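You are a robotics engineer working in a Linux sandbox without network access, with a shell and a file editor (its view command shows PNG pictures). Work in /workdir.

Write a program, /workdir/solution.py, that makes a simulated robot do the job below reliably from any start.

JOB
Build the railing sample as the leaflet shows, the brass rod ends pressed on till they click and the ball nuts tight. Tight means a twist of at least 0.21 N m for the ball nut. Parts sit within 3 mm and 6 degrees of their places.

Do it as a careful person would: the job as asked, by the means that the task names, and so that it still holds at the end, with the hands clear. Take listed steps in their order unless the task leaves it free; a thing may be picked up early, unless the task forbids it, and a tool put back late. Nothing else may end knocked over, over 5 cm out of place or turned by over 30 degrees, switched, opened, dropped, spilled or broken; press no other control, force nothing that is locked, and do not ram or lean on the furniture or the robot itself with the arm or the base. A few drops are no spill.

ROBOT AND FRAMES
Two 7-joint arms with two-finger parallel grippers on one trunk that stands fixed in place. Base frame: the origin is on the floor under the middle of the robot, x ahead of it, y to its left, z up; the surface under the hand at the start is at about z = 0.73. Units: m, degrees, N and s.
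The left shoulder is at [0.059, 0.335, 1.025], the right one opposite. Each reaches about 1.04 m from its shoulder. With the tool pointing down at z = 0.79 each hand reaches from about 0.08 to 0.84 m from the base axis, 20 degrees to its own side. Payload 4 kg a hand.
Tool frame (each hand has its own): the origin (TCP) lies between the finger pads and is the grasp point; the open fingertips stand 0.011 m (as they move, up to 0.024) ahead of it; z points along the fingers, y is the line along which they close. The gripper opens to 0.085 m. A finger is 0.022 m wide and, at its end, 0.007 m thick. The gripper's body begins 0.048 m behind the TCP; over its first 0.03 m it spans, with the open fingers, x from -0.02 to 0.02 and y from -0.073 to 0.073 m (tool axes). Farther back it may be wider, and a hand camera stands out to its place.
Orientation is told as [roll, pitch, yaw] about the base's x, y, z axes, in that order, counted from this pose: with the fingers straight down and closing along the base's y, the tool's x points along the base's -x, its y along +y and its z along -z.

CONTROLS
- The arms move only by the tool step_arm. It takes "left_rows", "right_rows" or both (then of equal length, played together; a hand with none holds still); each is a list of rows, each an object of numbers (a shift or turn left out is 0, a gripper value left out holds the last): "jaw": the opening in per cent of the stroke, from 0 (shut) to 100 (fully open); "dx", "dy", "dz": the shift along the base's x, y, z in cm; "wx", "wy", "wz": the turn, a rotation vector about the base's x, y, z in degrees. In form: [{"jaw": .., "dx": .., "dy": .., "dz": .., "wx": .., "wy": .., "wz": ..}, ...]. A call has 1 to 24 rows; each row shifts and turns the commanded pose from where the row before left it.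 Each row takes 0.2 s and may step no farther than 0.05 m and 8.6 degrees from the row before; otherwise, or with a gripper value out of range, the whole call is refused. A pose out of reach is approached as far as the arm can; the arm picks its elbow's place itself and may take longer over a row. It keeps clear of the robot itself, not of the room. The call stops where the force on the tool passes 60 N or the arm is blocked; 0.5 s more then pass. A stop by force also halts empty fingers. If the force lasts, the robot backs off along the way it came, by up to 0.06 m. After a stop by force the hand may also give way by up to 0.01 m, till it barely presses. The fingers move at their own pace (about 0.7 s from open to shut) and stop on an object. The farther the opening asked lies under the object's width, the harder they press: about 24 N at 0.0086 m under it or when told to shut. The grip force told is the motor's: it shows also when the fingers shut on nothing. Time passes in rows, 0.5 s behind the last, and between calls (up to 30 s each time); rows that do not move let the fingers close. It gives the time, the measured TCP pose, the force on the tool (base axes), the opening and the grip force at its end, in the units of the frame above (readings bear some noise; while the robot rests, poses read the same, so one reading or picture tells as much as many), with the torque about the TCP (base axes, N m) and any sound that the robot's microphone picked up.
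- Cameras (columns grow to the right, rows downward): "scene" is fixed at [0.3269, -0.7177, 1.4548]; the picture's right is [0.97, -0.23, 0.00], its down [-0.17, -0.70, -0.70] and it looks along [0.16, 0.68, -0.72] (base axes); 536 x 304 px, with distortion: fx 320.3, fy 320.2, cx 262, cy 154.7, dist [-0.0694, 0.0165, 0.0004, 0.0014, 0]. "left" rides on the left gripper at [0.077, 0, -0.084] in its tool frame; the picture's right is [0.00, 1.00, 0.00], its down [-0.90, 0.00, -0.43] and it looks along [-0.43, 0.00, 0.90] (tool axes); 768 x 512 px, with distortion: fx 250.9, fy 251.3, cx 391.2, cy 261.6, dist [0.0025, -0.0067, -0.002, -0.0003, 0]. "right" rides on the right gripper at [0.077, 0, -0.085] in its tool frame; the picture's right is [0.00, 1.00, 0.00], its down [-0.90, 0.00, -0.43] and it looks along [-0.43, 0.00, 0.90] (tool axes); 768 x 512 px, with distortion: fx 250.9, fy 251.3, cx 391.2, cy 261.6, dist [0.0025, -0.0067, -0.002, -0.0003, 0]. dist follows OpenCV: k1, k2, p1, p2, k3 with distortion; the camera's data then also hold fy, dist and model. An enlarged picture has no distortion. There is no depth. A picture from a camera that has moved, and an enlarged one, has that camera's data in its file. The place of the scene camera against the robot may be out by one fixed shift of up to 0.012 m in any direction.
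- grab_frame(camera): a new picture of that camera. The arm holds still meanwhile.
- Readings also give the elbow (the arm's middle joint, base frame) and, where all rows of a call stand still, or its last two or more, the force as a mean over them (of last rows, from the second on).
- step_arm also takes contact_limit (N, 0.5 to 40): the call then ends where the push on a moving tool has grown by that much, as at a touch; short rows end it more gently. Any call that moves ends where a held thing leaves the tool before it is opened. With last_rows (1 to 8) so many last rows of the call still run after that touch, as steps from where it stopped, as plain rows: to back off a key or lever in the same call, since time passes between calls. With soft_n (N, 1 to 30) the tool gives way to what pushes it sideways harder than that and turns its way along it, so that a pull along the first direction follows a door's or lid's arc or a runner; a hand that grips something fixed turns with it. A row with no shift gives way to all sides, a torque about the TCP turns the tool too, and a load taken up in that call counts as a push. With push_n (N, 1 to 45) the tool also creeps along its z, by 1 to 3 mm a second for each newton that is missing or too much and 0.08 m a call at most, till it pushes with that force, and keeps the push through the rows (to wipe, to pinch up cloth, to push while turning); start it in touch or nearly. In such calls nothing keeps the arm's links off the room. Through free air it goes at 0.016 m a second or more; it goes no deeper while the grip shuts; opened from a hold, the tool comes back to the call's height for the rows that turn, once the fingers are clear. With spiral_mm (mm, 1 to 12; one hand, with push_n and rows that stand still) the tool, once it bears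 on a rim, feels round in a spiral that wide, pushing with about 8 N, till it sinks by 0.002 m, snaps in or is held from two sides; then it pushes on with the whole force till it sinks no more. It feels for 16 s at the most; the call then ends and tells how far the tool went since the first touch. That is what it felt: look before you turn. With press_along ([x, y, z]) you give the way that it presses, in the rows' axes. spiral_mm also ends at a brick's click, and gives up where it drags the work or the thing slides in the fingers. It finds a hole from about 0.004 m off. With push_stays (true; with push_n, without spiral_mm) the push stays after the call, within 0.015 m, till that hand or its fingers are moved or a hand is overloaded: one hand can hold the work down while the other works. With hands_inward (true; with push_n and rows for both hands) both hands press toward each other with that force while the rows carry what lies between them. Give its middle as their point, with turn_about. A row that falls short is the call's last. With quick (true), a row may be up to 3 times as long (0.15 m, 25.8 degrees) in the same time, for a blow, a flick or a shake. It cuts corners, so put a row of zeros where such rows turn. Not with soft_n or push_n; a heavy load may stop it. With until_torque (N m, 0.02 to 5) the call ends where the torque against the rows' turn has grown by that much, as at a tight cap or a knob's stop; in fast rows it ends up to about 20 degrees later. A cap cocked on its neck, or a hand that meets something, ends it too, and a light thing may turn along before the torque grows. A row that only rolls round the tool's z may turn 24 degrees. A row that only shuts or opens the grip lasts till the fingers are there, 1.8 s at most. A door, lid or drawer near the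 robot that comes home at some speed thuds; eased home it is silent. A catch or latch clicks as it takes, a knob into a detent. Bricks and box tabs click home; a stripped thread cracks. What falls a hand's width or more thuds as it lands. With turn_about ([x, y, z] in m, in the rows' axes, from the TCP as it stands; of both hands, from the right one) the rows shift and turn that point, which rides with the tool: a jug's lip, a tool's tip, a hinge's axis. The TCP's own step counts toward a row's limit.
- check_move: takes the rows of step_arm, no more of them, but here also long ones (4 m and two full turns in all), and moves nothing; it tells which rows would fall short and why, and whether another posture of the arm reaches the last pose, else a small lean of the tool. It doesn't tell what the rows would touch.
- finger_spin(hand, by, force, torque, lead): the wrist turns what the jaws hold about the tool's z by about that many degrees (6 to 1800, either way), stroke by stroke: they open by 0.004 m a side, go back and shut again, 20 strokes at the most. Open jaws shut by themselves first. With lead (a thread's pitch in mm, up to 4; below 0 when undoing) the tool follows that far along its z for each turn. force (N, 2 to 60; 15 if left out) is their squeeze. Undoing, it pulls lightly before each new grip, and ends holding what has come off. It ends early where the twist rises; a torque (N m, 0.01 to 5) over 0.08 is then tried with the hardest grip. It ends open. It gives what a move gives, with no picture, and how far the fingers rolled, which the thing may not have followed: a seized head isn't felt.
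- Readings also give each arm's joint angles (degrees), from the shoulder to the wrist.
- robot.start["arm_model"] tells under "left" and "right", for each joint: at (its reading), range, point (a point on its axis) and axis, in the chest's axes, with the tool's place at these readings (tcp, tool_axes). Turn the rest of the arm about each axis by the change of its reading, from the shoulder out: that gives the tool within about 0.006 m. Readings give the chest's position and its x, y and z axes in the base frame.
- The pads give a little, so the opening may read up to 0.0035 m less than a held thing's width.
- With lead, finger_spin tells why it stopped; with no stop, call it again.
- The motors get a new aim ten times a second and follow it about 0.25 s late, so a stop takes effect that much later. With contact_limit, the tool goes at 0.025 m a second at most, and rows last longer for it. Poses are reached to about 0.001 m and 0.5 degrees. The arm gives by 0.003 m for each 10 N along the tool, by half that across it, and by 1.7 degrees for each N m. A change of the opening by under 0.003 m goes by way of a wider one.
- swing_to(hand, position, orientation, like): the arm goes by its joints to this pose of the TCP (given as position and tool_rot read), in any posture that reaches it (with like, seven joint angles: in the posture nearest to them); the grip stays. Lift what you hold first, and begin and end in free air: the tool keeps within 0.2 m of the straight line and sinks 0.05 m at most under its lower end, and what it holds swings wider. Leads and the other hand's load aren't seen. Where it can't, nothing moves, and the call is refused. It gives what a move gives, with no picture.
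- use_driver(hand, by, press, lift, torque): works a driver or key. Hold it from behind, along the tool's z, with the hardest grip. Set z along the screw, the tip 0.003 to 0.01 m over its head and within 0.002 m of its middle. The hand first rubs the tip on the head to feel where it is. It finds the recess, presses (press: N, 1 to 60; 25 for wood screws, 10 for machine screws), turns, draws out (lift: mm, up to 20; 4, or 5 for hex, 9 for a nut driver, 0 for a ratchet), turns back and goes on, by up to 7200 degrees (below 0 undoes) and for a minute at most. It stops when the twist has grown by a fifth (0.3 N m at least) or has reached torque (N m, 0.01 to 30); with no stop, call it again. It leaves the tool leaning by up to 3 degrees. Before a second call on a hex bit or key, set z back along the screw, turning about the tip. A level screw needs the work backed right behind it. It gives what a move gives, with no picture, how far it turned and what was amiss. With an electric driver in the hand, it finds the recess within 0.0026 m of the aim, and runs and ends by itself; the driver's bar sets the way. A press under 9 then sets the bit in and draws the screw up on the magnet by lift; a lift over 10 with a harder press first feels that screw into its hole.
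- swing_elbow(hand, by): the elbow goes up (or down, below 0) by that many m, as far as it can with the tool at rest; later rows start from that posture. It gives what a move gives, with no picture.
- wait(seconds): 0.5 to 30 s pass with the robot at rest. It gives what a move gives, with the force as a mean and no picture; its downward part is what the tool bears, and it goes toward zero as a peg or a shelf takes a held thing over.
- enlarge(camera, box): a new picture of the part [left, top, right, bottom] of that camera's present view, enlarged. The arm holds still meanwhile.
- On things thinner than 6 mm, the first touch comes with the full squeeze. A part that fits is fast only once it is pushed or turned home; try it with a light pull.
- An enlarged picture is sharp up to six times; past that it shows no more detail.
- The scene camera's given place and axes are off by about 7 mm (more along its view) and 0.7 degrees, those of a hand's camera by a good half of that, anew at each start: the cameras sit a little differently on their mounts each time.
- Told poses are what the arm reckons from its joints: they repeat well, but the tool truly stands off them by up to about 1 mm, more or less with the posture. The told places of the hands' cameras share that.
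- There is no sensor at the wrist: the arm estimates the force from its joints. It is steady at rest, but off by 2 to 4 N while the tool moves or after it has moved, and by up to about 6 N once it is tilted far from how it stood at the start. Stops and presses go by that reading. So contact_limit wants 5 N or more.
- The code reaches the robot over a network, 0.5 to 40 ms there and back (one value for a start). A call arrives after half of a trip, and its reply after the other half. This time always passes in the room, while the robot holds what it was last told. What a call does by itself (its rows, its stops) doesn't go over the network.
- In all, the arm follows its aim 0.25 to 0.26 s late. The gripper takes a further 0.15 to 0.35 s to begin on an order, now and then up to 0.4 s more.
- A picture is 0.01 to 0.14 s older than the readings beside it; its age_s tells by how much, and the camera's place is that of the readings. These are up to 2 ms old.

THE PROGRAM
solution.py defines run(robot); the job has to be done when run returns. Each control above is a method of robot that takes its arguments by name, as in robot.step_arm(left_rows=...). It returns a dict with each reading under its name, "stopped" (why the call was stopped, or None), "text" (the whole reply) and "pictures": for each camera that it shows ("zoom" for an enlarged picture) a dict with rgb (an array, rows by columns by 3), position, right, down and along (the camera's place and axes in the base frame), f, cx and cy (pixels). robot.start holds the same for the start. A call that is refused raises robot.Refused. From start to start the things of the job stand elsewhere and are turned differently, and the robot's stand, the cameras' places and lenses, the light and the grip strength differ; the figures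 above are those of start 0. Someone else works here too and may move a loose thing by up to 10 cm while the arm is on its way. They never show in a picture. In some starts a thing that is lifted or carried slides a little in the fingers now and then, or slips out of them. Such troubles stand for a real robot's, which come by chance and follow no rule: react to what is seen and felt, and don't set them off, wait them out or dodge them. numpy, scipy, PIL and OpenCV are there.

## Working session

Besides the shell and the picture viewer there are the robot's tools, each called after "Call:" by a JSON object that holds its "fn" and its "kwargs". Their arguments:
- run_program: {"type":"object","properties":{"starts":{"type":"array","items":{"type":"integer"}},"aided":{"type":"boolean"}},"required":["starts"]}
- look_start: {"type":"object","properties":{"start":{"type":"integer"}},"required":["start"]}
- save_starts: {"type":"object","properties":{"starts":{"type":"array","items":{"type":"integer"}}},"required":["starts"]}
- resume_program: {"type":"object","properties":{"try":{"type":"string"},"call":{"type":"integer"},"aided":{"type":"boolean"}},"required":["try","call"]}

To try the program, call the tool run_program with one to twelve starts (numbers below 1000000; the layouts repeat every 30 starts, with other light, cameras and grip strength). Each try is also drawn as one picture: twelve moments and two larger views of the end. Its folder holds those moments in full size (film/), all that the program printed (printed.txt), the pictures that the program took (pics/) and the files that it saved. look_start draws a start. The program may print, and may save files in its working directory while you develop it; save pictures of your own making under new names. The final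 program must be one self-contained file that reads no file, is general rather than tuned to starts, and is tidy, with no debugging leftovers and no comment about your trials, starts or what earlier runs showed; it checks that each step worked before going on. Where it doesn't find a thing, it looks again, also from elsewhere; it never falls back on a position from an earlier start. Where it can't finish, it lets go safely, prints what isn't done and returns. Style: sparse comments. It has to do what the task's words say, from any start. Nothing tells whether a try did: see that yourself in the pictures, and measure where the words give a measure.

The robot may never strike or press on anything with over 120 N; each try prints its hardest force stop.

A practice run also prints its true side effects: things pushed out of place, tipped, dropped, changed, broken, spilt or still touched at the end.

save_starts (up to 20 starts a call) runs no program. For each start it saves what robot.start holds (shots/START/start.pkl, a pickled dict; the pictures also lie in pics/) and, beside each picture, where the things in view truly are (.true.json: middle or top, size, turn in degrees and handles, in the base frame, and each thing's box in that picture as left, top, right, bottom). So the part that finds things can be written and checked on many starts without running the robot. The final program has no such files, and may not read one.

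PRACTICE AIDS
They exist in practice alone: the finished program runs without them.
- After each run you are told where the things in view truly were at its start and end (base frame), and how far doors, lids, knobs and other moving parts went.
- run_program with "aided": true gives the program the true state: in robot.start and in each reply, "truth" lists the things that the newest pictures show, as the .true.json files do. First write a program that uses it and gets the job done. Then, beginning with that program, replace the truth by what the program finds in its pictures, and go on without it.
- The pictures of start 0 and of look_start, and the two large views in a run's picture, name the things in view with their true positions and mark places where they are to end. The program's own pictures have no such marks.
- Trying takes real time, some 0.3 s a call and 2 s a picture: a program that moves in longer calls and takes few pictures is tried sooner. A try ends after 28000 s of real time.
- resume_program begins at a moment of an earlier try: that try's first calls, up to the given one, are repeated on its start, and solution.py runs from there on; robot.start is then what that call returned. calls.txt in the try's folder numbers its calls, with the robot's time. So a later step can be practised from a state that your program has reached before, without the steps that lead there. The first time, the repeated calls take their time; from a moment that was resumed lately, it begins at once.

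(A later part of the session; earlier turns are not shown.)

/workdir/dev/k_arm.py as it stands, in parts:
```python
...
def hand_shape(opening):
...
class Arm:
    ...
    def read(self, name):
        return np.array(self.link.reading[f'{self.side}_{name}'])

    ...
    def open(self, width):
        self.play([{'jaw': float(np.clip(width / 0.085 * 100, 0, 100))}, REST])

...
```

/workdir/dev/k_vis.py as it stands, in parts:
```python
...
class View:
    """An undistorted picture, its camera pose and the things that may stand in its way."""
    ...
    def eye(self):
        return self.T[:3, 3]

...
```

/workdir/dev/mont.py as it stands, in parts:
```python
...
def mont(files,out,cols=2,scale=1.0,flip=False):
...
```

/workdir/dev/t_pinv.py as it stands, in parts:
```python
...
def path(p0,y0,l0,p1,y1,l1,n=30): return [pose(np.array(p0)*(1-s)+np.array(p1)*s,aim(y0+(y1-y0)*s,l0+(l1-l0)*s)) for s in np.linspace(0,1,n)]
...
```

```bash
cd /workdir; cat dev/k_vis.py; cat dev/k_parts.py
```

```text
def ring(radius, z, n=48):
    a = np.linspace(0, 2 * np.pi, n, endpoint=False)
    return np.c_[radius * np.cos(a), radius * np.sin(a), np.full(n, z)]


def rect(hx, hy, z, x=0.0, y=0.0):
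    return np.array([[x + hx, y + hy, z], [x - hx, y + hy, z], [x - hx, y - hy, z], [x + hx, y - hy, z]], float)


def loop(points):
    return np.stack([points, np.roll(points, -1, axis=0)], axis=1)


def lathe(*profile):
    return np.vstack([ring(r, z) for r, z in profile])


def prism(*levels):
    """Edges of a stack of like polygons."""
    return np.vstack([loop(p) for p in levels] + [np.stack(pair, axis=1) for pair in zip(levels, levels[1:])])


def hidden(planes, eye, points):
    """Which points the convex body hides from the eye."""
    a = planes[:, :3] @ eye + planes[:, 3]
    b = points @ planes[:, :3].T + planes[:, 3]
    t = a / np.where(a == b, 1e-12, a - b)
    enter = np.where((a > 0) & (b <= 0), t, 0).max(axis=1)
    leave = np.where((a <= 0) & (b > 0), t, 1).min(axis=1)
    return ~((a > 0) & (b > 0)).any(axis=1) & (enter < leave)


class Shape:
    """A part in mm: convex bodies seen by their outline, convex blocks seen by their edges, and marks."""

    def __init__(self, bodies=(), blocks=(), marks=()):
        self.bodies = [np.asarray(b) * MM for b in bodies]
        self.marks = np.vstack([np.empty((0, 2, 3)), *blocks, *marks]) * MM
        solids = self.bodies + [b.reshape(-1, 3) * MM for b in blocks]
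        self.planes = [np.unique(ConvexHull(s).equations.round(7), axis=0) + [0, 0, 0, 0.15 * MM] for s in solids]
        self.solids, self.vertices = solids, np.vstack(solids)
        self.low, self.high = self.vertices.min(axis=0), self.vertices.max(axis=0)
        self.middle = (self.low + self.high) / 2
        self.corners = np.array(np.meshgrid(*zip(self.low, self.high))).reshape(3, -1).T

    @cached_property
    def cloud(self):
        """Points on the surface, some 5 mm apart."""
        points = []
        for solid, planes in zip(self.solids, self.planes):
            spans = zip(solid.min(axis=0), solid.max(axis=0))
            grid = np.array(np.meshgrid(*[np.linspace(a, b, 3 + 2 * int((b - a) / 0.011)) for a, b in spans])).reshape(3, -1).T
            depth = (grid @ planes[:, :3].T + planes[:, 3]).max(axis=1)
            points.append(grid[(depth < 1.5 * MM) & (depth > -3 * MM)])
        return np.vstack(points)

    def clearance(self, poses, points, enough=0.03):
        """How near the points come to the shape in any of these poses."""
        least = enough
        for T in poses:
            near = points[(np.abs(points - apply(T, self.middle)) < np.abs(T[:3, :3]) @ (self.high - self.middle) + least).all(axis=1)]
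            local = (near - T[:3, 3]) @ T[:3, :3]
            for solid, planes in zip(self.solids, self.planes):
                close = local[((local > solid.min(axis=0) - enough) & (local < solid.max(axis=0) + enough)).all(axis=1)]
                least = (close @ planes[:, :3].T + planes[:, 3]).max(axis=1).min(initial=least)
            if least < 0:
                break
        return least

    def hides(self, eye, points):
        return np.any([hidden(planes, eye, points) for planes in self.planes], axis=0)

    def contour(self, eye, count):
        """Points and tangents along what shows from the eye, in the part's frame."""
        segments = [self.marks]
        for body in self.bodies:
            ahead = unit(body.mean(axis=0) - eye)
            side = unit(np.cross(ahead, np.eye(3)[np.argmin(np.abs(ahead))]))
            rays = (body - eye) @ np.array([side, np.cross(ahead, side), ahead]).T
            hull = cv2.convexHull((1000 * rays[:, :2] / rays[:, 2:]).astype(np.float32), returnPoints=False)
            segments.append(loop(body[hull.ravel()]))
        a, b = np.vstack(segments).swapaxes(0, 1)
        lengths = np.linalg.norm(unit(b - eye) - unit(a - eye), axis=1)
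        ends = np.cumsum(lengths)
        at = (np.arange(count) + 0.5) / count * ends[-1]
        k = np.searchsorted(ends, at)
        points = b[k] + (a - b)[k] * ((ends[k] - at) / lengths[k])[:, None]
        shown = ~self.hides(eye, points)
        return points[shown], unit(b - a)[k][shown]


def sample(image, uv):
    uv = uv.astype(np.float32)
    flat = uv.reshape(len(uv), -1, 2)
    values = cv2.remap(image, flat[..., 0], flat[..., 1], cv2.INTER_LINEAR, borderMode=cv2.BORDER_REPLICATE)
    return values.reshape(uv.shape[:-1] + image.shape[2:])


class View:
    """An undistorted picture, its camera pose and the things that may stand in its way."""

    def __init__(self, picture, mount=np.eye(4), blockers=()):
        axes = Rotation.from_matrix(np.array([picture['right'], picture['down'], picture['along']]).T).as_matrix()
        self.told = pose(picture['position'], axes)
        self.T = self.told @ mount
        self.f, self.centre = picture['f'], np.array([picture['cx'], picture['cy']])
        self.rgb = np.ascontiguousarray(picture['rgb'])
        self.size = np.array(self.rgb.shape[1::-1])
        self.blockers = list(blockers)
        self.blurred = {}

    @cached_property
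    def tone(self):
        return cv2.GaussianBlur(np.sqrt(self.rgb.astype(np.float32) + 8), (0, 0), 1.0)

    @cached_property
    def edges(self):
        """Edge directions with the angle doubled, so that their sign drops out; length 1 for a clear edge."""
        gx, gy = (cv2.Sobel(self.tone, cv2.CV_32F, *d, scale=1 / 8) for d in ((1, 0), (0, 1)))
        doubled = np.dstack([(gx ** 2 - gy ** 2).sum(axis=2), 2 * (gx * gy).sum(axis=2)])
        return doubled / ((gx ** 2 + gy ** 2).sum(axis=2) + (4 * self.grain) ** 2)[..., None]

    @cached_property
    def grain(self):
        slopes = np.dstack([cv2.Sobel(self.tone, cv2.CV_32F, *d, scale=1 / 8)[::3, ::3] for d in ((1, 0), (0, 1))])
        return float(np.percentile(np.linalg.norm(slopes, axis=2), 40)) + 0.005

    @property
    def eye(self):
        return self.T[:3, 3]

    def pixels(self, local):
        return self.centre + self.f * local[..., :2] / np.maximum(local[..., 2:], 1e-3)

    def project(self, points):
        return self.pixels(apply(inv(self.T), points))

    def on_level(self, uv, z):
        rays = np.c_[(np.reshape(uv, (-1, 2)) - self.centre) / self.f, np.ones(np.size(uv) // 2)] @ self.T[:3, :3].T
        return self.eye + rays * ((z - self.eye[2]) / np.minimum(rays[:, 2], -1e-3))[:, None]

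    def shows(self, points, border=3):
        uv = self.project(points)
        shown = ((uv > border) & (uv < self.size - 1 - border)).all(axis=1)
        for shape, T in self.blockers:
            shown &= ~shape.hides(apply(inv(T), self.eye), apply(inv(T), points))
        return shown

    def outline(self, shape, T, count):
        """The shown points of a part's contour, their normals in the picture, and the share that shows."""
        points, tangents = shape.contour(apply(inv(T), self.eye), count)
        shown = self.shows(apply(T, points))
        points, tangents = points[shown], tangents[shown]
        along = unit(self.project(apply(T, points + tangents * 0.1 * MM)) - self.project(apply(T, points)))
        return points, along[:, ::-1] * [1, -1], shown.mean() if len(shown) else 0.0

    def scale(self, point):
        return self.f / max(apply(inv(self.T), point)[2], 0.02)

    def match(self, shape, T, reach, count=400):
        """For points of the contour, the nearest clear edge across it."""
        points, normals, _ = self.outline(shape, T, count)
        if not len(points):
            return points, normals, np.empty(0), np.empty(0)
        uv = self.project(apply(T, points))
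        wide = max(reach * self.scale(apply(T, shape.middle)), 2.0)
        steps = np.arange(-np.ceil(wide) - 2, np.ceil(wide) + 3)
        line = uv[:, None] + steps[:, None] * normals[:, None]
        along = (normals[:, ::-1] * [-1, 1])[:, None]
        profile = sum(sample(self.tone, line + k * along) for k in (-2, 0, 2)) / 3
        slope = np.linalg.norm(profile[:, 2:] - profile[:, :-2], axis=2) / 2
        before, here, after = slope[:, :-2], slope[:, 1:-1], slope[:, 2:]
        clear = here ** 2 / (here ** 2 + (4 * self.grain) ** 2)
        merit = clear * here ** 0.2 * np.exp(-(steps[2:-2] / wide) ** 2) * ((here >= before) & (here > after))
        k = (np.arange(len(uv)), merit.argmax(axis=1))
        offset = steps[2:-2][k[1]] + np.clip(0.5 * (after[k] - before[k]) / np.maximum(2 * here[k] - before[k] - after[k], 1e-6), -1, 1)
        return points, normals, (uv * normals).sum(axis=1) + offset, clear[k] * (merit[k] > 0)

    def agreement(self, shape, T, shifts=np.zeros((1, 3)), blur=0.4 * MM, count=240):
        """How well edges in the picture run along the contour, for each shift of the part, and how much of it shows."""
        points, normals, share = self.outline(shape, T, count)
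        if len(points) < 8:
            return np.zeros(len(shifts)), 0.0
        sigma = round(max(blur * self.scale(apply(T, shape.middle)), 0.5) * 2) / 2
        if sigma not in self.blurred:
            self.blurred[sigma] = cv2.GaussianBlur(self.edges, (0, 0), sigma) * np.sqrt(1 + (sigma / 2) ** 2)
        R = self.T[:3, :3]
        local = ((apply(T, points) - self.eye) @ R).astype(np.float32) + (shifts @ R).astype(np.float32)[:, None]
        doubled = np.c_[normals[:, 0] ** 2 - normals[:, 1] ** 2, 2 * normals[:, 0] * normals[:, 1]]
        found = sample(self.blurred[sigma], self.pixels(local))
        return np.einsum('spk,pk->s', found, doubled.astype(np.float32)) / len(points), share


def nudge(x):
    return pose(x[:3], Rotation.from_rotvec(x[3:6]).as_matrix())


def adjust(views, shape, model, sigma, reaches):
    """Robust fit of a contour; model(x) gives the part's pose and the views' poses, sigma how free each x is."""
    x = np.zeros(len(sigma))
    for reach in reaches:
        T, cameras = model(x * sigma)
        for view, camera in zip(views, cameras):
            view.T = camera
        matches = [view.match(shape, T, reach) for view in views]
        scales = [view.scale(apply(T, shape.middle)) * reach / 4 for view in views]
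        weight = np.concatenate([m[3] for m in matches])

        def misfit(x):
            T, cameras = model(x * sigma)
            return np.concatenate([((view.pixels(apply(inv(camera) @ T, points)) * normals).sum(axis=1) - target) / scale
                                   for view, camera, scale, (points, normals, target, _) in zip(views, cameras, scales, matches)])

        r = misfit(x)
        J = np.array([(misfit(x + d) - r) / 1e-3 for d in 1e-3 * np.eye(len(x))]).T
        step = np.zeros(len(x))
        for k in range(8):
            w = 0.1 * weight / (1 + (r + J @ step) ** 2 / (9 if k < 2 else 1)) ** (1 if k < 5 else 2)
            step = -np.linalg.solve(J.T @ (w[:, None] * J) + np.eye(len(x)), J.T @ (w * r) + x)
        x = x + step
    near = np.abs(r + J @ step) < 1.5
    return x * sigma, float((weight * near).sum() / max(len(weight), 1))


def bore(z, radius, x):
    return loop(ring(radius, 0, 24)[:, [2, 0, 1]] + [x, 0, z])


TABLE, MAT = 0.730, 0.742
SPAN, HOLES, POST_TOP, STUD_TOP = 0.080, (0.055, 0.088, 0.121), 0.150, 0.202
ROD_LENGTH = 0.1995

SHAPES = {
    'plate': Shape(blocks=[prism(rect(36.8, 128.9, -1), rect(36.8, 128.9, 0))] +
                          [prism(rect(12.6, 12.6, 0, 0, y), rect(12.6, 12.6, 36, 0, y), rect(10.1, 10.1, 38.2, 0, y))
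                           for y in (80, -80)],
                   marks=[loop(rect(8, 30, 1, -25))]),
    'post': Shape(bodies=[lathe((3.7, 150), (3.7, 201.2), (3, 202))],
                  blocks=[prism(rect(14.8, 14.8, 0), rect(14.8, 14.8, 150))],
                  marks=[bore(z, 5.4, x) for z in (55, 88, 121) for x in (14.8, -14.8)]),
    'cover': Shape(bodies=[np.vstack([rect(26, 24, z) for z in (0, 8)] + [rect(24, 26, z) for z in (0, 8)]),
                           np.vstack([rect(21.5, 21.5, 8), rect(21.5, 21.5, 11.5), rect(18.5, 18.5, 14)])],
                   marks=[loop(rect(15.55, 15.55, 14))] * 2),
    'rod': Shape(bodies=[lathe((9, 0), (9, -2), (6.5, -4.3), (2.5, -5.4)), lathe((5, 0), (5, 188.7), (3.7, 190)),
                         lathe((3, 190), (3, 198.7), (2.3, 199.5))]),
    'end': Shape(bodies=[lathe((8.6, 0), (10, 1.2), (10, 15.6), (8, 19.8), (0.5, 21))]),
    'neck': Shape(bodies=[lathe((11.6, z), (12.55, z + 1.8), (12.9, z + 3.6), (12.55, z + 5.4), (11.6, z + 7.2))
                          for z in (0, 7.4)],
                  marks=[loop(ring(5.3, 14.6)), loop(ring(4.5, 13.9)), loop(ring(5.3, 0))]),
    'rail': Shape(blocks=[prism(rect(124.7, 19.9, 0), rect(124.7, 19.9, 19.7))],
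                  marks=[loop(ring(5.3, z) + [x, 0, 0]) for x in (80, -80) for z in (0, 19.7)]),
    'washer': Shape(bodies=[lathe((18, 0), (18, 6.3), (16.3, 7.4)), lathe((13.5, 7.4), (13.5, 9.6))],
                    marks=[loop(ring(5.35, 9.6)), loop(ring(13.5, 9.6))]),
    'nut': Shape(bodies=[lathe(*[(17 * np.sin(a), 26.1 + 17 * np.cos(a)) for a in np.linspace(0.05, 2.6, 14)]),
                         lathe((10, 0), (10, 9))]),
}


def grid(*spans):
    """All points of a lattice; each span is (half width, step) or None."""
    axes = [np.arange(-(span[0] // span[1]), span[0] // span[1] + 1) * span[1] if span else [0.0] for span in spans]
    return np.array(np.meshgrid(*axes, indexing='ij')).reshape(len(spans), -1).T
```

```bash
cd /workdir; cat dev/k_arm.py; cat dev/p14.py; cat dev/t_cal.py; cat dev/dv.py dev/mont.py
```

```text
def fingertip(width):
    """How far the fingertips stand ahead of the TCP at this opening."""
    return np.sqrt(0.057 ** 2 - (width / 2 - 0.0063) ** 2) - 0.033


@lru_cache(maxsize=None)
def hand_shape(opening):
    w, tip = opening / 2, fingertip(opening * MM) / MM

    def finger(half, *profile):
        return [np.array([[x, s * y, z] for x in (half, -half) for y, z in profile]) for s in (1, -1)]

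    def box(x0, x1, hy, z0, z1):
        return np.vstack([rect((x1 - x0) / 2, hy, z, (x0 + x1) / 2) for z in (z0, z1)])

    return Shape(bodies=finger(11, (w, tip), (w + 7, tip), (w + 13.5, tip - 6), (w + 13.5, tip - 38), (w, tip - 38)) +
                 finger(18, (w + 2, tip - 38), (w + 14, tip - 30), (w + 30, tip - 46), (62 + w / 4, -65), (45, -100), (13, -100), (13, -55)) +
                 [box(-20, 20, 38, -48, -100), box(-52, -28, 15, -83, -120), box(64, 98, 13, -84, -117), box(30, 80, 45, -117, -170),
                  np.vstack([ring(r, z, 12) for r, z in ((33, -80), (39, -100), (48, -150), (48, -355))])])


def coordinates(T):
    """Position, tilt vector and yaw of a tool pose."""
    tilt = unit(np.cross(-Z, T[:3, 2])) * np.arccos(np.clip(-T[2, 2], -1, 1))
    flat = Rotation.from_rotvec(-tilt).as_matrix() @ T[:3, :3] @ DOWN
    return np.r_[T[:3, 3], tilt[:2], np.arctan2(flat[1, 0], flat[0, 0])]


def polyline(corners):
    """Tool poses one row apart through these coordinates."""
    c = [corners[0][None]]
    for a, b in zip(corners, corners[1:]):
        steps = max(np.linalg.norm(b[:3] - a[:3]) / 0.04, np.linalg.norm(b[3:] - a[3:]) / np.radians(8))
        if steps > 1e-4:
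            c.append(np.linspace(a, b, int(np.ceil(steps)) + 1)[1:])
    c = np.vstack(c)
    T = np.tile(np.eye(4), (len(c), 1, 1))
    T[:, :3, 3] = c[:, :3]
    T[:, :3, :3] = (Rotation.from_rotvec(c[:, 3:] * [1, 1, 0]) * Rotation.from_rotvec(c[:, 3:] * [0, 0, 1])).as_matrix() @ DOWN
    return T


def row(A, B, share=1.0):
    step = np.r_[100 * (B[:3, 3] - A[:3, 3]), np.degrees(rotvec(B[:3, :3] @ A[:3, :3].T))] * share
    return dict(zip(('dx', 'dy', 'dz', 'wx', 'wy', 'wz'), step.round(5).tolist()))


REST = {'dx': 0.0}
SWIVELS = np.radians([25, 10, 40, 55])
SIGHT = turn(Y, -13) @ Z


class Setback(Exception):
    pass


class Link:
    """The robot's controls and its newest readings."""

    def __init__(self, robot):
        self.robot, self.reading = robot, robot.start

    def call(self, control, **arguments):
        try:
            reply = getattr(self.robot, control)(**arguments)
        except self.robot.Refused as refusal:
            raise Setback(f'{control} was refused: {refusal}')
        if 'left_position' in reply:
            self.reading = reply
        return reply


class Arm:
    def __init__(self, link, side):
        self.link, self.side = link, side
        self.chain = Chain(link.robot.start, side)
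        self.first = View(link.robot.start['pictures'][side])
        self.camera = inv(self.T) @ self.first.told
        self.mount = np.eye(4)
        self.held = None

    def read(self, name):
        return np.array(self.link.reading[f'{self.side}_{name}'])

    @property
    def T(self):
        return pose(self.read('position'), Rotation.from_euler('xyz', self.read('tool_rot'), degrees=True).as_matrix() @ DOWN)

    @property
    def hand(self):
        return hand_shape(int(round(float(self.read('opening')) / MM)))

    def play(self, rows, **guards):
        for first in range(0, len(rows), 24):
            reply = self.link.call('step_arm', **{f'{self.side}_rows': rows[first:first + 24]}, **guards)
            if reply['stopped']:
                break
        return reply

    def line(self, T, step=0.04, rest=0, **guards):
        """Goes straight to a pose."""
        here = self.T
        count = max(np.linalg.norm(T[:3, 3] - here[:3, 3]) / step, np.linalg.norm(rotvec(T[:3, :3] @ here[:3, :3].T)) / np.radians(8))
        count = int(count) + 1
        return self.play([row(here, T, 1 / count)] * count + [REST] * rest, **guards)

    def shift(self, d, **options):
        return self.line(shifted(self.T, d), **options)

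    def miss(self, T):
        here = self.T
        return max(np.linalg.norm(T[:3, 3] - here[:3, 3]), 0.1 * np.linalg.norm(rotvec(T[:3, :3] @ here[:3, :3].T)))

    def settle(self, T, within=0.3 * MM):
        for _ in range(3):
            if self.miss(T) < within:
                return
            if self.line(T, rest=1)['stopped']:
                break
        if self.miss(T) > within + 2 * MM:
            raise Setback('the hand did not reach its place')

    def open(self, width):
        self.play([{'jaw': float(np.clip(width / 0.085 * 100, 0, 100))}, REST])

    def ease(self, poses):
        """The joints' room at each pose, for the best elbow swivel."""
        return self.chain.room(self.chain.inverse(np.asarray(poses), SWIVELS, np.ones(len(SWIVELS)))).max(axis=1)

    def clearance(self, poses, points):
        bodies = [(self.hand, poses)] + ([(self.held.shape, poses @ self.held.grip)] if self.held else [])
        return min(shape.clearance(Ts, points) for shape, Ts in bodies)

    def home(self, yaw=0.0):
        return np.r_[self.chain.shoulder[:2] + [0.33, 0.03 * self.chain.outward], 1.14, 0, 0, yaw]

    def route(self, q, here, goals, points):
        """The shortest clear path that the joints can follow to one of the goals, each a pose and those that follow it."""
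        start, options = coordinates(here), []
        for index, (first, *others) in enumerate(goals):
            end = coordinates(first)
            tail = [coordinates(T) for T in others]
            for c in tail:
                c[5] = end[5] + (c[5] - end[5] + np.pi) % (2 * np.pi) - np.pi
            spin = (end[5] - start[5]) % (2 * np.pi)
            for yaw in (spin, spin - 2 * np.pi):
                last, *rest = [c + np.eye(6)[5] * (start[5] + yaw - end[5]) for c in [end] + tail]
                beyond = polyline([last] + rest)[1:]
                for height in np.unique(np.maximum([0, 0.86, 0.93, 1.0, 1.07, 1.15], min(start[2], last[2]))):
                    a, b = (np.r_[c[:2], max(c[2], height), c[3:]] for c in (start, last))
                    upright = (a + b) / 2 * [1, 1, 1, 0, 0, 1]
                    for via in ([], [upright], [np.r_[self.home()[:2], upright[2:]]]):
                        path = polyline([start, a] + via + [b, last])
                        options.append((index, len(path), np.vstack([path, beyond])))
        longest = max(len(path) for _, _, path in options)
        padded = np.array([path[np.minimum(np.arange(longest), len(path) - 1)] for _, _, path in options])
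        room = self.chain.room(self.chain.follow(np.tile(q, (len(options), 1)), padded))
        least = (room - np.minimum(room[:, :1] - 5, 0)).min(axis=1)
        costs = np.array([count for _, count, _ in options]) + np.maximum(20 - room[:, -1], 0) + np.maximum(12 - least, 0)
        for k in np.argsort(costs):
            index, count, path = options[k]
            if least[k] > 3:
                tight = self.clearance(path[[0, count - 1]], points)
                if self.clearance(path[1:count], points) > min(tight - 2 * MM, 0.015):
                    return index, path[:count]
        return None

    def travel(self, goals, points):
        """Goes to the first pose of one of the goals and tells which."""
        found = self.route(np.radians(self.read('joint angles')), self.T, goals, points) or self.unwind(goals, points)
        index, path = found
        if len(path) > 1:
            stopped = self.play([row(A, B) for A, B in zip(path, path[1:])] + [REST] * 2)['stopped']
            if stopped or self.miss(path[-1]) > 0.015:
                raise Setback(f'the {self.side} arm was held up on its way')
        return index

    def unwind(self, goals, points):
        """Swings high up into a fresh posture from which a goal can be reached."""
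        for goal in goals:
            T = polyline([self.home(coordinates(goal[0])[5])])
            for q in self.chain.inverse(T, SWIVELS, np.ones(len(SWIVELS)))[0]:
                if self.chain.room(q) > 5 and self.route(q, T[0], [goal], points):
                    self.rise(points)
                    self.link.call('swing_to', hand=self.side, position=T[0, :3, 3].tolist(), like=np.degrees(q).tolist(),
                                   orientation=Rotation.from_matrix(T[0, :3, :3] @ DOWN).as_euler('xyz', degrees=True).tolist())
                    found = self.route(np.radians(self.read('joint angles')), self.T, goals, points)
                    if found:
                        return found
        raise Setback(f'the {self.side} arm finds no way')

    def rise(self, points):
        yaw = coordinates(self.T)[5]
        goals = [polyline([self.home(yaw + change)]) for change in (0, 1, -1)]
        found = self.route(np.radians(self.read('joint angles')), self.T, goals, points)
        if found is None:
            self.shift([0, 0, max(1.14 - self.T[2, 3], 0)])
        elif len(found[1]) > 1:
            self.play([row(A, B) for A, B in zip(found[1], found[1][1:])])

    def photo(self, points, blockers=()):
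        """An enlarged picture of these points from where the hand is."""
        size = self.first.size
        uv = np.clip(self.first.pixels(apply(inv(self.T @ self.camera), points)), 0, size)
        half = size * np.clip((np.ptp(uv, axis=0) / size).max(), 1 / 6, 1) / 2
        middle = np.clip((uv.min(axis=0) + uv.max(axis=0)) / 2, half, size - half)
        box = np.r_[middle - half, middle + half].round().astype(int).tolist()
        picture = self.link.call('enlarge', camera=self.side, box=box)['pictures']['zoom']
        return View(picture, self.mount, [(self.hand, self.T), *blockers])

    def viewpoints(self, point, distance, yaws):
        """Tool poses that show the point clear of the fingers, as upright as the reach allows."""
        inward = unit((self.chain.shoulder - point) * [1, 1, 0])
        for slant in (0, 12, -12, 24, 36):
            turns = [turn(np.cross(Z, inward), slant) @ aim(yaw) for yaw in yaws]
            poses = np.array([pose(point - R @ (distance * SIGHT + self.camera[:3, 3]), R) for R in turns])
            easy = self.ease(poses) > 12
            if easy.any():
                return poses[easy]
        return []
import pickle, time, resource
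def run(robot):
    link = Link(robot); arms = [Arm(link, 'left'), Arm(link, 'right')]
    best = None
    for A in arms:
        v = A.first; rgb = v.rgb.astype(float)
        red = (rgb[..., 0] > 1.7 * rgb[..., 1]) & (rgb[..., 0] > 1.6 * rgb[..., 2]) & (rgb[..., 0] > 60) & (rgb[..., 2] > 0.7 * rgb[..., 1])
        n, lab, st, cen = cv2.connectedComponentsWithStats(red.astype(np.uint8))
        g = grid((30, 2), (30, 2), None) * MM
        for i in range(1, n):
            if st[i, 4] < 30: continue
            p = v.on_level(cen[i], 0.754)[0] + [0.025, 0, 0]
            if not (0.2 < p[0] < 0.8 and abs(p[1]) < .5): continue
            s, sh = v.agreement(SHAPES['plate'], pose(p), g, 1.5 * MM)
            if best is None or s.max() * sh > best[0]: best = (s.max() * sh, p + g[s.argmax()])
    P = best[1]; log = []
    ceiling = grid((0.3, 0.02), (0.7, 0.02), None) + [P[0], P[1], 0.95]
    ceiling = np.vstack([ceiling, grid((0.1, 0.02), (0.4, 0.02), None) + [P[0] + .38, P[1], 1.0]])
    def look(A, point, distance, yaws, pts, tag):
        vp = A.viewpoints(point, distance, yaws)
        if not len(vp): print('no view', tag); return
        try: A.travel([[T] for T in vp], ceiling)
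        except Setback as e: print(tag, e); return
        v = A.photo(pts)
        log.append(dict(tag=tag, side=A.side, T=A.T, rgb=v.rgb, told=v.told, f=v.f, centre=v.centre, truth=link.robot.grab_frame(camera='scene')['truth'] if len(log) in (0, 9) else None, t=link.reading['t']))
    for A, B in (arms, arms[::-1]):
        sg = A.chain.outward
        B.travel([[pose([0.28, -sg * 0.56, 1.1], aim(-sg * y))] for y in (60, 90, 120)], ceiling)
        for k, (yaw, d) in enumerate([(0, .38), (90, .34), (180, .38), (270, .34)]):
            look(A, P, d, [sg * yaw], apply(pose(P), SHAPES['plate'].corners * 1.1), f'cal{k}')
        for k, dy in enumerate([0.05, 0.22, 0.39, 0.56] if sg > 0 else [-0.11, -0.28, -0.45, -0.62]):
            c = np.r_[P[:2] + [0.0, dy], MAT]
            look(A, c, 0.42, [sg * 90], rect(0.3, 0.19, MAT, c[0], c[1]), f'sur{k}')
        v = A.photo(apply(A.T, rect(0.015, 0.06, 0.01)))
        log.append(dict(tag='fingers', side=A.side, T=A.T, rgb=v.rgb, told=v.told, f=v.f, centre=v.centre, truth=None, op=float(A.read('opening'))))
    pickle.dump(dict(P=P, log=log), open('log.pkl', 'wb'))
    print('cpu', round(time.process_time()), 'MB', resource.getrusage(0).ru_maxrss // 1024)
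exec(open('/workdir/dev/dv.py').read())
def plate(hx=35,hy=125,sp=12.7,H=35,ch=2,cz=2,lx=-25,lhx=8,lhy=30,ly=0,d=75,lz=.4,th=10):
    return Shape(blocks=[prism(rect(sp,sp,0,0,s*d),rect(sp,sp,H-cz,0,s*d),rect(sp-ch,sp-ch,H,0,s*d)) for s in (1,-1)]+[prism(rect(hx,hy,-th),rect(hx,hy,0))],marks=[loop(rect(lhx,lhy,lz,lx,ly))])
V=[View(pickle.load(open(f'/workdir/runs/006_start1/{side}{k}.pkl','rb'))) for side in ('left','right') for k in list(range(15))+['_z']]
T0=pose([0.528,0.06,0.754])
def model(x): return T0@nudge(x[12:18]),[v.told@nudge(x[6*(i//16):]) for i,v in enumerate(V)]
sig=np.r_[[4*MM]*3,[0.01]*3,[4*MM]*3,[0.01]*3,[5*MM]*3,1e-3,1e-3,0.02]
dims=dict(hx=35,hy=123,sp=12.3,H=35,ch=2.5,cz=3,lx=-24,lhx=7.5,lhy=28,ly=0,d=75,lz=.4,th=10)
x,dims,q=fitdims(V,plate,dims,model,sig,np.array([8,6,5,4,3,3,2,2,1.5,1,1])*MM)
print(x[:3]/MM,np.degrees(x[3:6]),x[6:9]/MM,np.degrees(x[9:12]),x[12:15]/MM,np.degrees(x[15:]),dims,q)
T,C=model(x); S=plate(**dims)
for v,c in zip(V,C):
    y,q=adjust([v],S,lambda y:(pose(y[:3])@T,[c]),np.array([2,2,2])*MM,np.array([2,1,1])*MM); print((y/MM).round(1),round(q,2),end='; ')
ims=[draw(V[k],[(S,T)],apply(T,c)) for k,c in ((7,rect(.035,.035,.01,0,.085)),(15,rect(.035,.05,0,0,-.03)))]
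mont(ims,'/workdir/pics/m.png',2,0.9)
import sys, pickle, time
sys.path.insert(0,'/workdir/dev')
from mont import mont
for f in ('k_kin','k_vis'): exec(open(f'/workdir/dev/{f}.py').read())
np.set_printoptions(precision=3,suppress=True,linewidth=180)
def draw(view,items,crop=None,count=600):
    im=view.rgb[:,:,::-1].copy(); im=(255*(im/255.)**0.75).astype('u1')
    k=1
    if crop is not None:
        uv=view.project(crop); lo,hi=uv.min(0),uv.max(0); c=(lo+hi)/2; h=max((hi-lo)[0]/1.5,(hi-lo)[1])*0.6
        k=256/h; o=c-[1.5*h,h]
        im=cv2.warpAffine(im,np.array([[k,0,-o[0]*k],[0,k,-o[1]*k]]),(768,512),flags=cv2.INTER_CUBIC)
    else: o=np.zeros(2)
    for shape,T in items:
        p,n,_=view.outline(shape,T,count)
        for u in (view.project(apply(T,p))-o)*k: cv2.circle(im,tuple(np.round(u*16).astype(int).tolist()),12,(0,255,0),-1,cv2.LINE_AA,4)
    return im
def verts(S): return np.vstack([S.marks.reshape(-1,3)]+S.bodies)
def locate_on(S,points):
    """for every point: two vertex indices and a fraction (dev only)"""
    Vv=verts(S); nm=len(S.marks)
    pairs=[np.arange(2*nm).reshape(-1,2)]+S._hulls
    P=np.vstack(pairs); a,b=Vv[P[:,0]],Vv[P[:,1]]; d=b-a
    t=np.clip(np.einsum('nsk,sk->ns',points[:,None]-a,d)/np.maximum((d*d).sum(1),1e-14),0,1)
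    e=np.linalg.norm(a+t[...,None]*d-points[:,None],axis=2); k=e.argmin(1)
    return P[k],t[np.arange(len(k)),k]
def hulls(S,eye):
    off=2*len(S.marks); out=[]
    for body in S.bodies:
        ahead = unit(body.mean(axis=0) - eye)
        side = unit(np.cross(ahead, np.eye(3)[np.argmin(np.abs(ahead))]))
        rays = (body - eye) @ np.array([side, np.cross(ahead, side), ahead]).T
        h = cv2.convexHull((1000 * rays[:, :2] / rays[:, 2:]).astype(np.float32), returnPoints=False).ravel()+off
        out.append(np.c_[h,np.roll(h,-1)]); off+=len(body)
    S._hulls=out
def fitdims(views,make,dims,model,sigma,reaches,dsig=2.0,count=700):
    names=list(dims); d0=np.array([dims[n] for n in names],float); n=len(sigma)
    sig=np.r_[sigma,np.ones(len(d0))*dsig]; x=np.zeros(len(sig))
    for reach in reaches:
        d=d0+(x*sig)[n:]; S=make(**dict(zip(names,d))); V0=verts(S)
        dV=np.array([(verts(make(**dict(zip(names,d+e*0.01))))-V0)/0.01 for e in np.eye(len(d))])
        Ts,Cs=model((x*sig)[:n]); M=[]
        if np.ndim(Ts)==2: Ts=[Ts]*len(views)
        for v,c,T in zip(views,Cs,Ts):
            v.T=c; m=v.match(S,T,reach,count); hulls(S,apply(inv(T),v.eye)); M.append(m+locate_on(S,m[0])+(v.scale(apply(T,S.middle))*reach/4,))
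        wt=np.concatenate([m[3] for m in M])
        def mis(x):
            Ts,Cs=model((x*sig)[:n]); Vv=V0+np.einsum('d,dvk->vk',d0+(x*sig)[n:]-d,dV)
            if np.ndim(Ts)==2: Ts=[Ts]*len(views)
            return np.concatenate([((v.pixels(apply(inv(c)@T,Vv[P[:,0]]*(1-t[:,None])+Vv[P[:,1]]*t[:,None]))*nr).sum(1)-tg)/s for v,c,T,(p,nr,tg,w,P,t,s) in zip(views,Cs,Ts,M)])
        r=mis(x); J=np.array([(mis(x+e)-r)/1e-3 for e in 1e-3*np.eye(len(x))]).T; st=np.zeros(len(x))
        for k in range(8):
            w=0.3*wt/(1+(r+J@st)**2/(9 if k<2 else 1))**(1 if k<5 else 2)
            st=-np.linalg.solve(J.T@(w[:,None]*J)+np.eye(len(x)),J.T@(w*r)+x)
        x=x+st
    return (x*sig)[:n],dict(zip(names,np.round(d0+(x*sig)[n:],2).tolist())),float((wt*(np.abs(r+J@st)<1.5)).mean())
import sys,cv2,numpy as np,os
def mont(files,out,cols=2,scale=1.0,flip=False):
    ims=[]
    for f in files:
        im=cv2.imread(f) if isinstance(f,str) else f
        if flip: im=im[::-1,::-1].copy()
        im=cv2.resize(im,(int(768*scale),int(768*scale*im.shape[0]/im.shape[1])),interpolation=cv2.INTER_AREA)
        if isinstance(f,str): cv2.putText(im,os.path.basename(f)[:-4],(5,16),0,0.5,(0,255,255),1)
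        ims.append(im)
    h=max(i.shape[0] for i in ims)
    ims=[np.pad(i,((0,h-i.shape[0]),(0,0),(0,0))) for i in ims]
    while len(ims)%cols: ims.append(np.zeros_like(ims[0]))
    cv2.imwrite(out,np.vstack([np.hstack(ims[i:i+cols]) for i in range(0,len(ims),cols)]))
if __name__=='__main__':
    mont(sys.argv[4:],'/workdir/pics/m.png',int(sys.argv[1]),float(sys.argv[2]),sys.argv[3]=='f')
```

```bash
cd /workdir; cat > dev/lib.py <<'E'
import sys, pickle, time, json
sys.path.insert(0,'/workdir/dev')
exec(open('/workdir/dev/dv.py').read())
for f in ('k_parts','k_arm'): exec(open(f'/workdir/dev/{f}.py').read())
def toview(e,mount=np.eye(4)):
    T=e['told']
    return View(dict(position=T[:3,3],right=T[:3,0],down=T[:3,1],along=T[:3,2],f=e['f'],cx=e['centre'][0],cy=e['centre'][1],rgb=e['rgb']),mount,[(hand_shape(85),e['T'])])
def load(s): return pickle.load(open(f'/workdir/runs/022_start{s}/log.pkl','rb'))
E
python3 - <<'E'
exec(open('/workdir/dev/lib.py').read())
d=load(3); print(d['P'],[(e['tag'],e['side'],round(e['f']),e['rgb'].shape) for e in d['log']])
for t in d['log'][0]['truth']: print(t)
mont([e['rgb'][:,:,::-1].copy() for e in d['log'] if e['tag'][:3]=='sur'],'/workdir/pics/m.png',2,1.0)
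E
ls shots/3 shots/3/pics; ls runs/022_start3
```

```text
[0.483 0.058 0.754] [('cal0', 'left', 852, (512, 768, 3)), ('cal1', 'left', 512, (512, 768, 3)), ('cal2', 'left', 853, (512, 768, 3)), ('cal3', 'left', 516, (512, 768, 3)), ('sur0', 'left', 413, (512, 768, 3)), ('sur1', 'left', 415, (512, 768, 3)), ('sur2', 'left', 415, (512, 768, 3)), ('sur3', 'left', 412, (512, 768, 3)), ('fingers', 'left', 715, (512, 768, 3)), ('cal0', 'right', 852, (512, 768, 3)), ('cal1', 'right', 511, (512, 768, 3)), ('cal2', 'right', 856, (512, 768, 3)), ('cal3', 'right', 514, (512, 768, 3)), ('sur0', 'right', 417, (512, 768, 3)), ('sur1', 'right', 416, (512, 768, 3)), ('sur2', 'right', 416, (512, 768, 3)), ('sur3', 'right', 415, (512, 768, 3)), ('fingers', 'right', 712, (512, 768, 3))]
{'name': 'square post', 'centre': [0.501, -0.524, 0.747], 'size': [0.03, 0.03, 0.202], 'yaw': 180.0, 'tilt': 91, 'foot_top_z': [0.731, 0.763]}
{'name': 'square cover', 'centre': [0.573, 0.174, 0.749], 'size': [0.052, 0.052, 0.014], 'yaw': -38.0, 'tilt': 0, 'foot_top_z': [0.742, 0.756]}
{'name': 'brass neck', 'centre': [0.624, -0.181, 0.749], 'size': [0.025, 0.025, 0.014], 'yaw': -106.0, 'tilt': 0, 'foot_top_z': [0.742, 0.756]}
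{'name': 'stepped washer', 'centre': [0.433, -0.14, 0.754], 'size': [0.036, 0.036, 0.009], 'yaw': -90.0, 'tilt': 0, 'foot_top_z': [0.75, 0.759]}
{'name': 'square post', 'centre': [0.343, -0.239, 0.843], 'size': [0.03, 0.03, 0.202], 'yaw': -150.0, 'tilt': 0, 'foot_top_z': [0.742, 0.944]}
{'name': 'square cover', 'centre': [0.617, 0.328, 0.749], 'size': [0.052, 0.052, 0.014], 'yaw': 178.0, 'tilt': 0, 'foot_top_z': [0.742, 0.756]}
{'name': 'brass neck', 'centre': [0.581, -0.284, 0.749], 'size': [0.025, 0.025, 0.014], 'yaw': 87.0, 'tilt': 0, 'foot_top_z': [0.742, 0.756]}
{'name': 'stepped washer', 'centre': [0.433, -0.21, 0.754], 'size': [0.036, 0.036, 0.009], 'yaw': -90.0, 'tilt': 0, 'foot_top_z': [0.75, 0.759]}
{'name': 'handrail', 'centre': [0.295, 0.245, 0.752], 'size': [0.25, 0.04, 0.02], 'yaw': 93.0, 'tilt': 0, 'foot_top_z': [0.742, 0.762]}
{'name': 'cross rod', 'centre': [0.357, 0.348, 0.759], 'size': [0.018, 0.018, 0.205], 'yaw': 0.0, 'tilt': 90, 'foot_top_z': [0.749, 0.769]}
{'name': 'cross rod', 'centre': [0.417, 0.348, 0.759], 'size': [0.018, 0.018, 0.205], 'yaw': 0.0, 'tilt': 90, 'foot_top_z': [0.749, 0.769]}
{'name': 'cross rod', 'centre': [0.477, 0.348, 0.759], 'size': [0.018, 0.018, 0.205], 'yaw': 0.0, 'tilt': 90, 'foot_top_z': [0.749, 0.769]}
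{'name': 'ball nut', 'centre': [0.573, -0.066, 0.763], 'size': [0.034, 0.034, 0.042], 'yaw': 102.0, 'tilt': 0, 'foot_top_z': [0.742, 0.784]}
{'name': 'ball nut', 'centre': [0.352, -0.36, 0.763], 'size': [0.034, 0.034, 0.042], 'yaw': 12.0, 'tilt': 0, 'foot_top_z': [0.742, 0.784]}
{'name': 'brass rod end', 'centre': [0.545, -0.22, 0.752], 'size': [0.02, 0.02, 0.021], 'yaw': -173.0, 'tilt': 0, 'foot_top_z': [0.742, 0.763]}
{'name': 'brass rod end', 'centre': [0.431, -0.356, 0.752], 'size': [0.02, 0.02, 0.021], 'yaw': -174.0, 'tilt': 0, 'foot_top_z': [0.742, 0.763]}
shots/3:
pics
start.pkl

shots/3/pics:
000_left.json
000_left.png
000_left.true.json
000_right.json
000_right.png
000_right.true.json
000_scene.json
000_scene.png
000_scene.true.json
calls.txt
film
film.png
log.pkl
pics
printed.txt
solution.py
```

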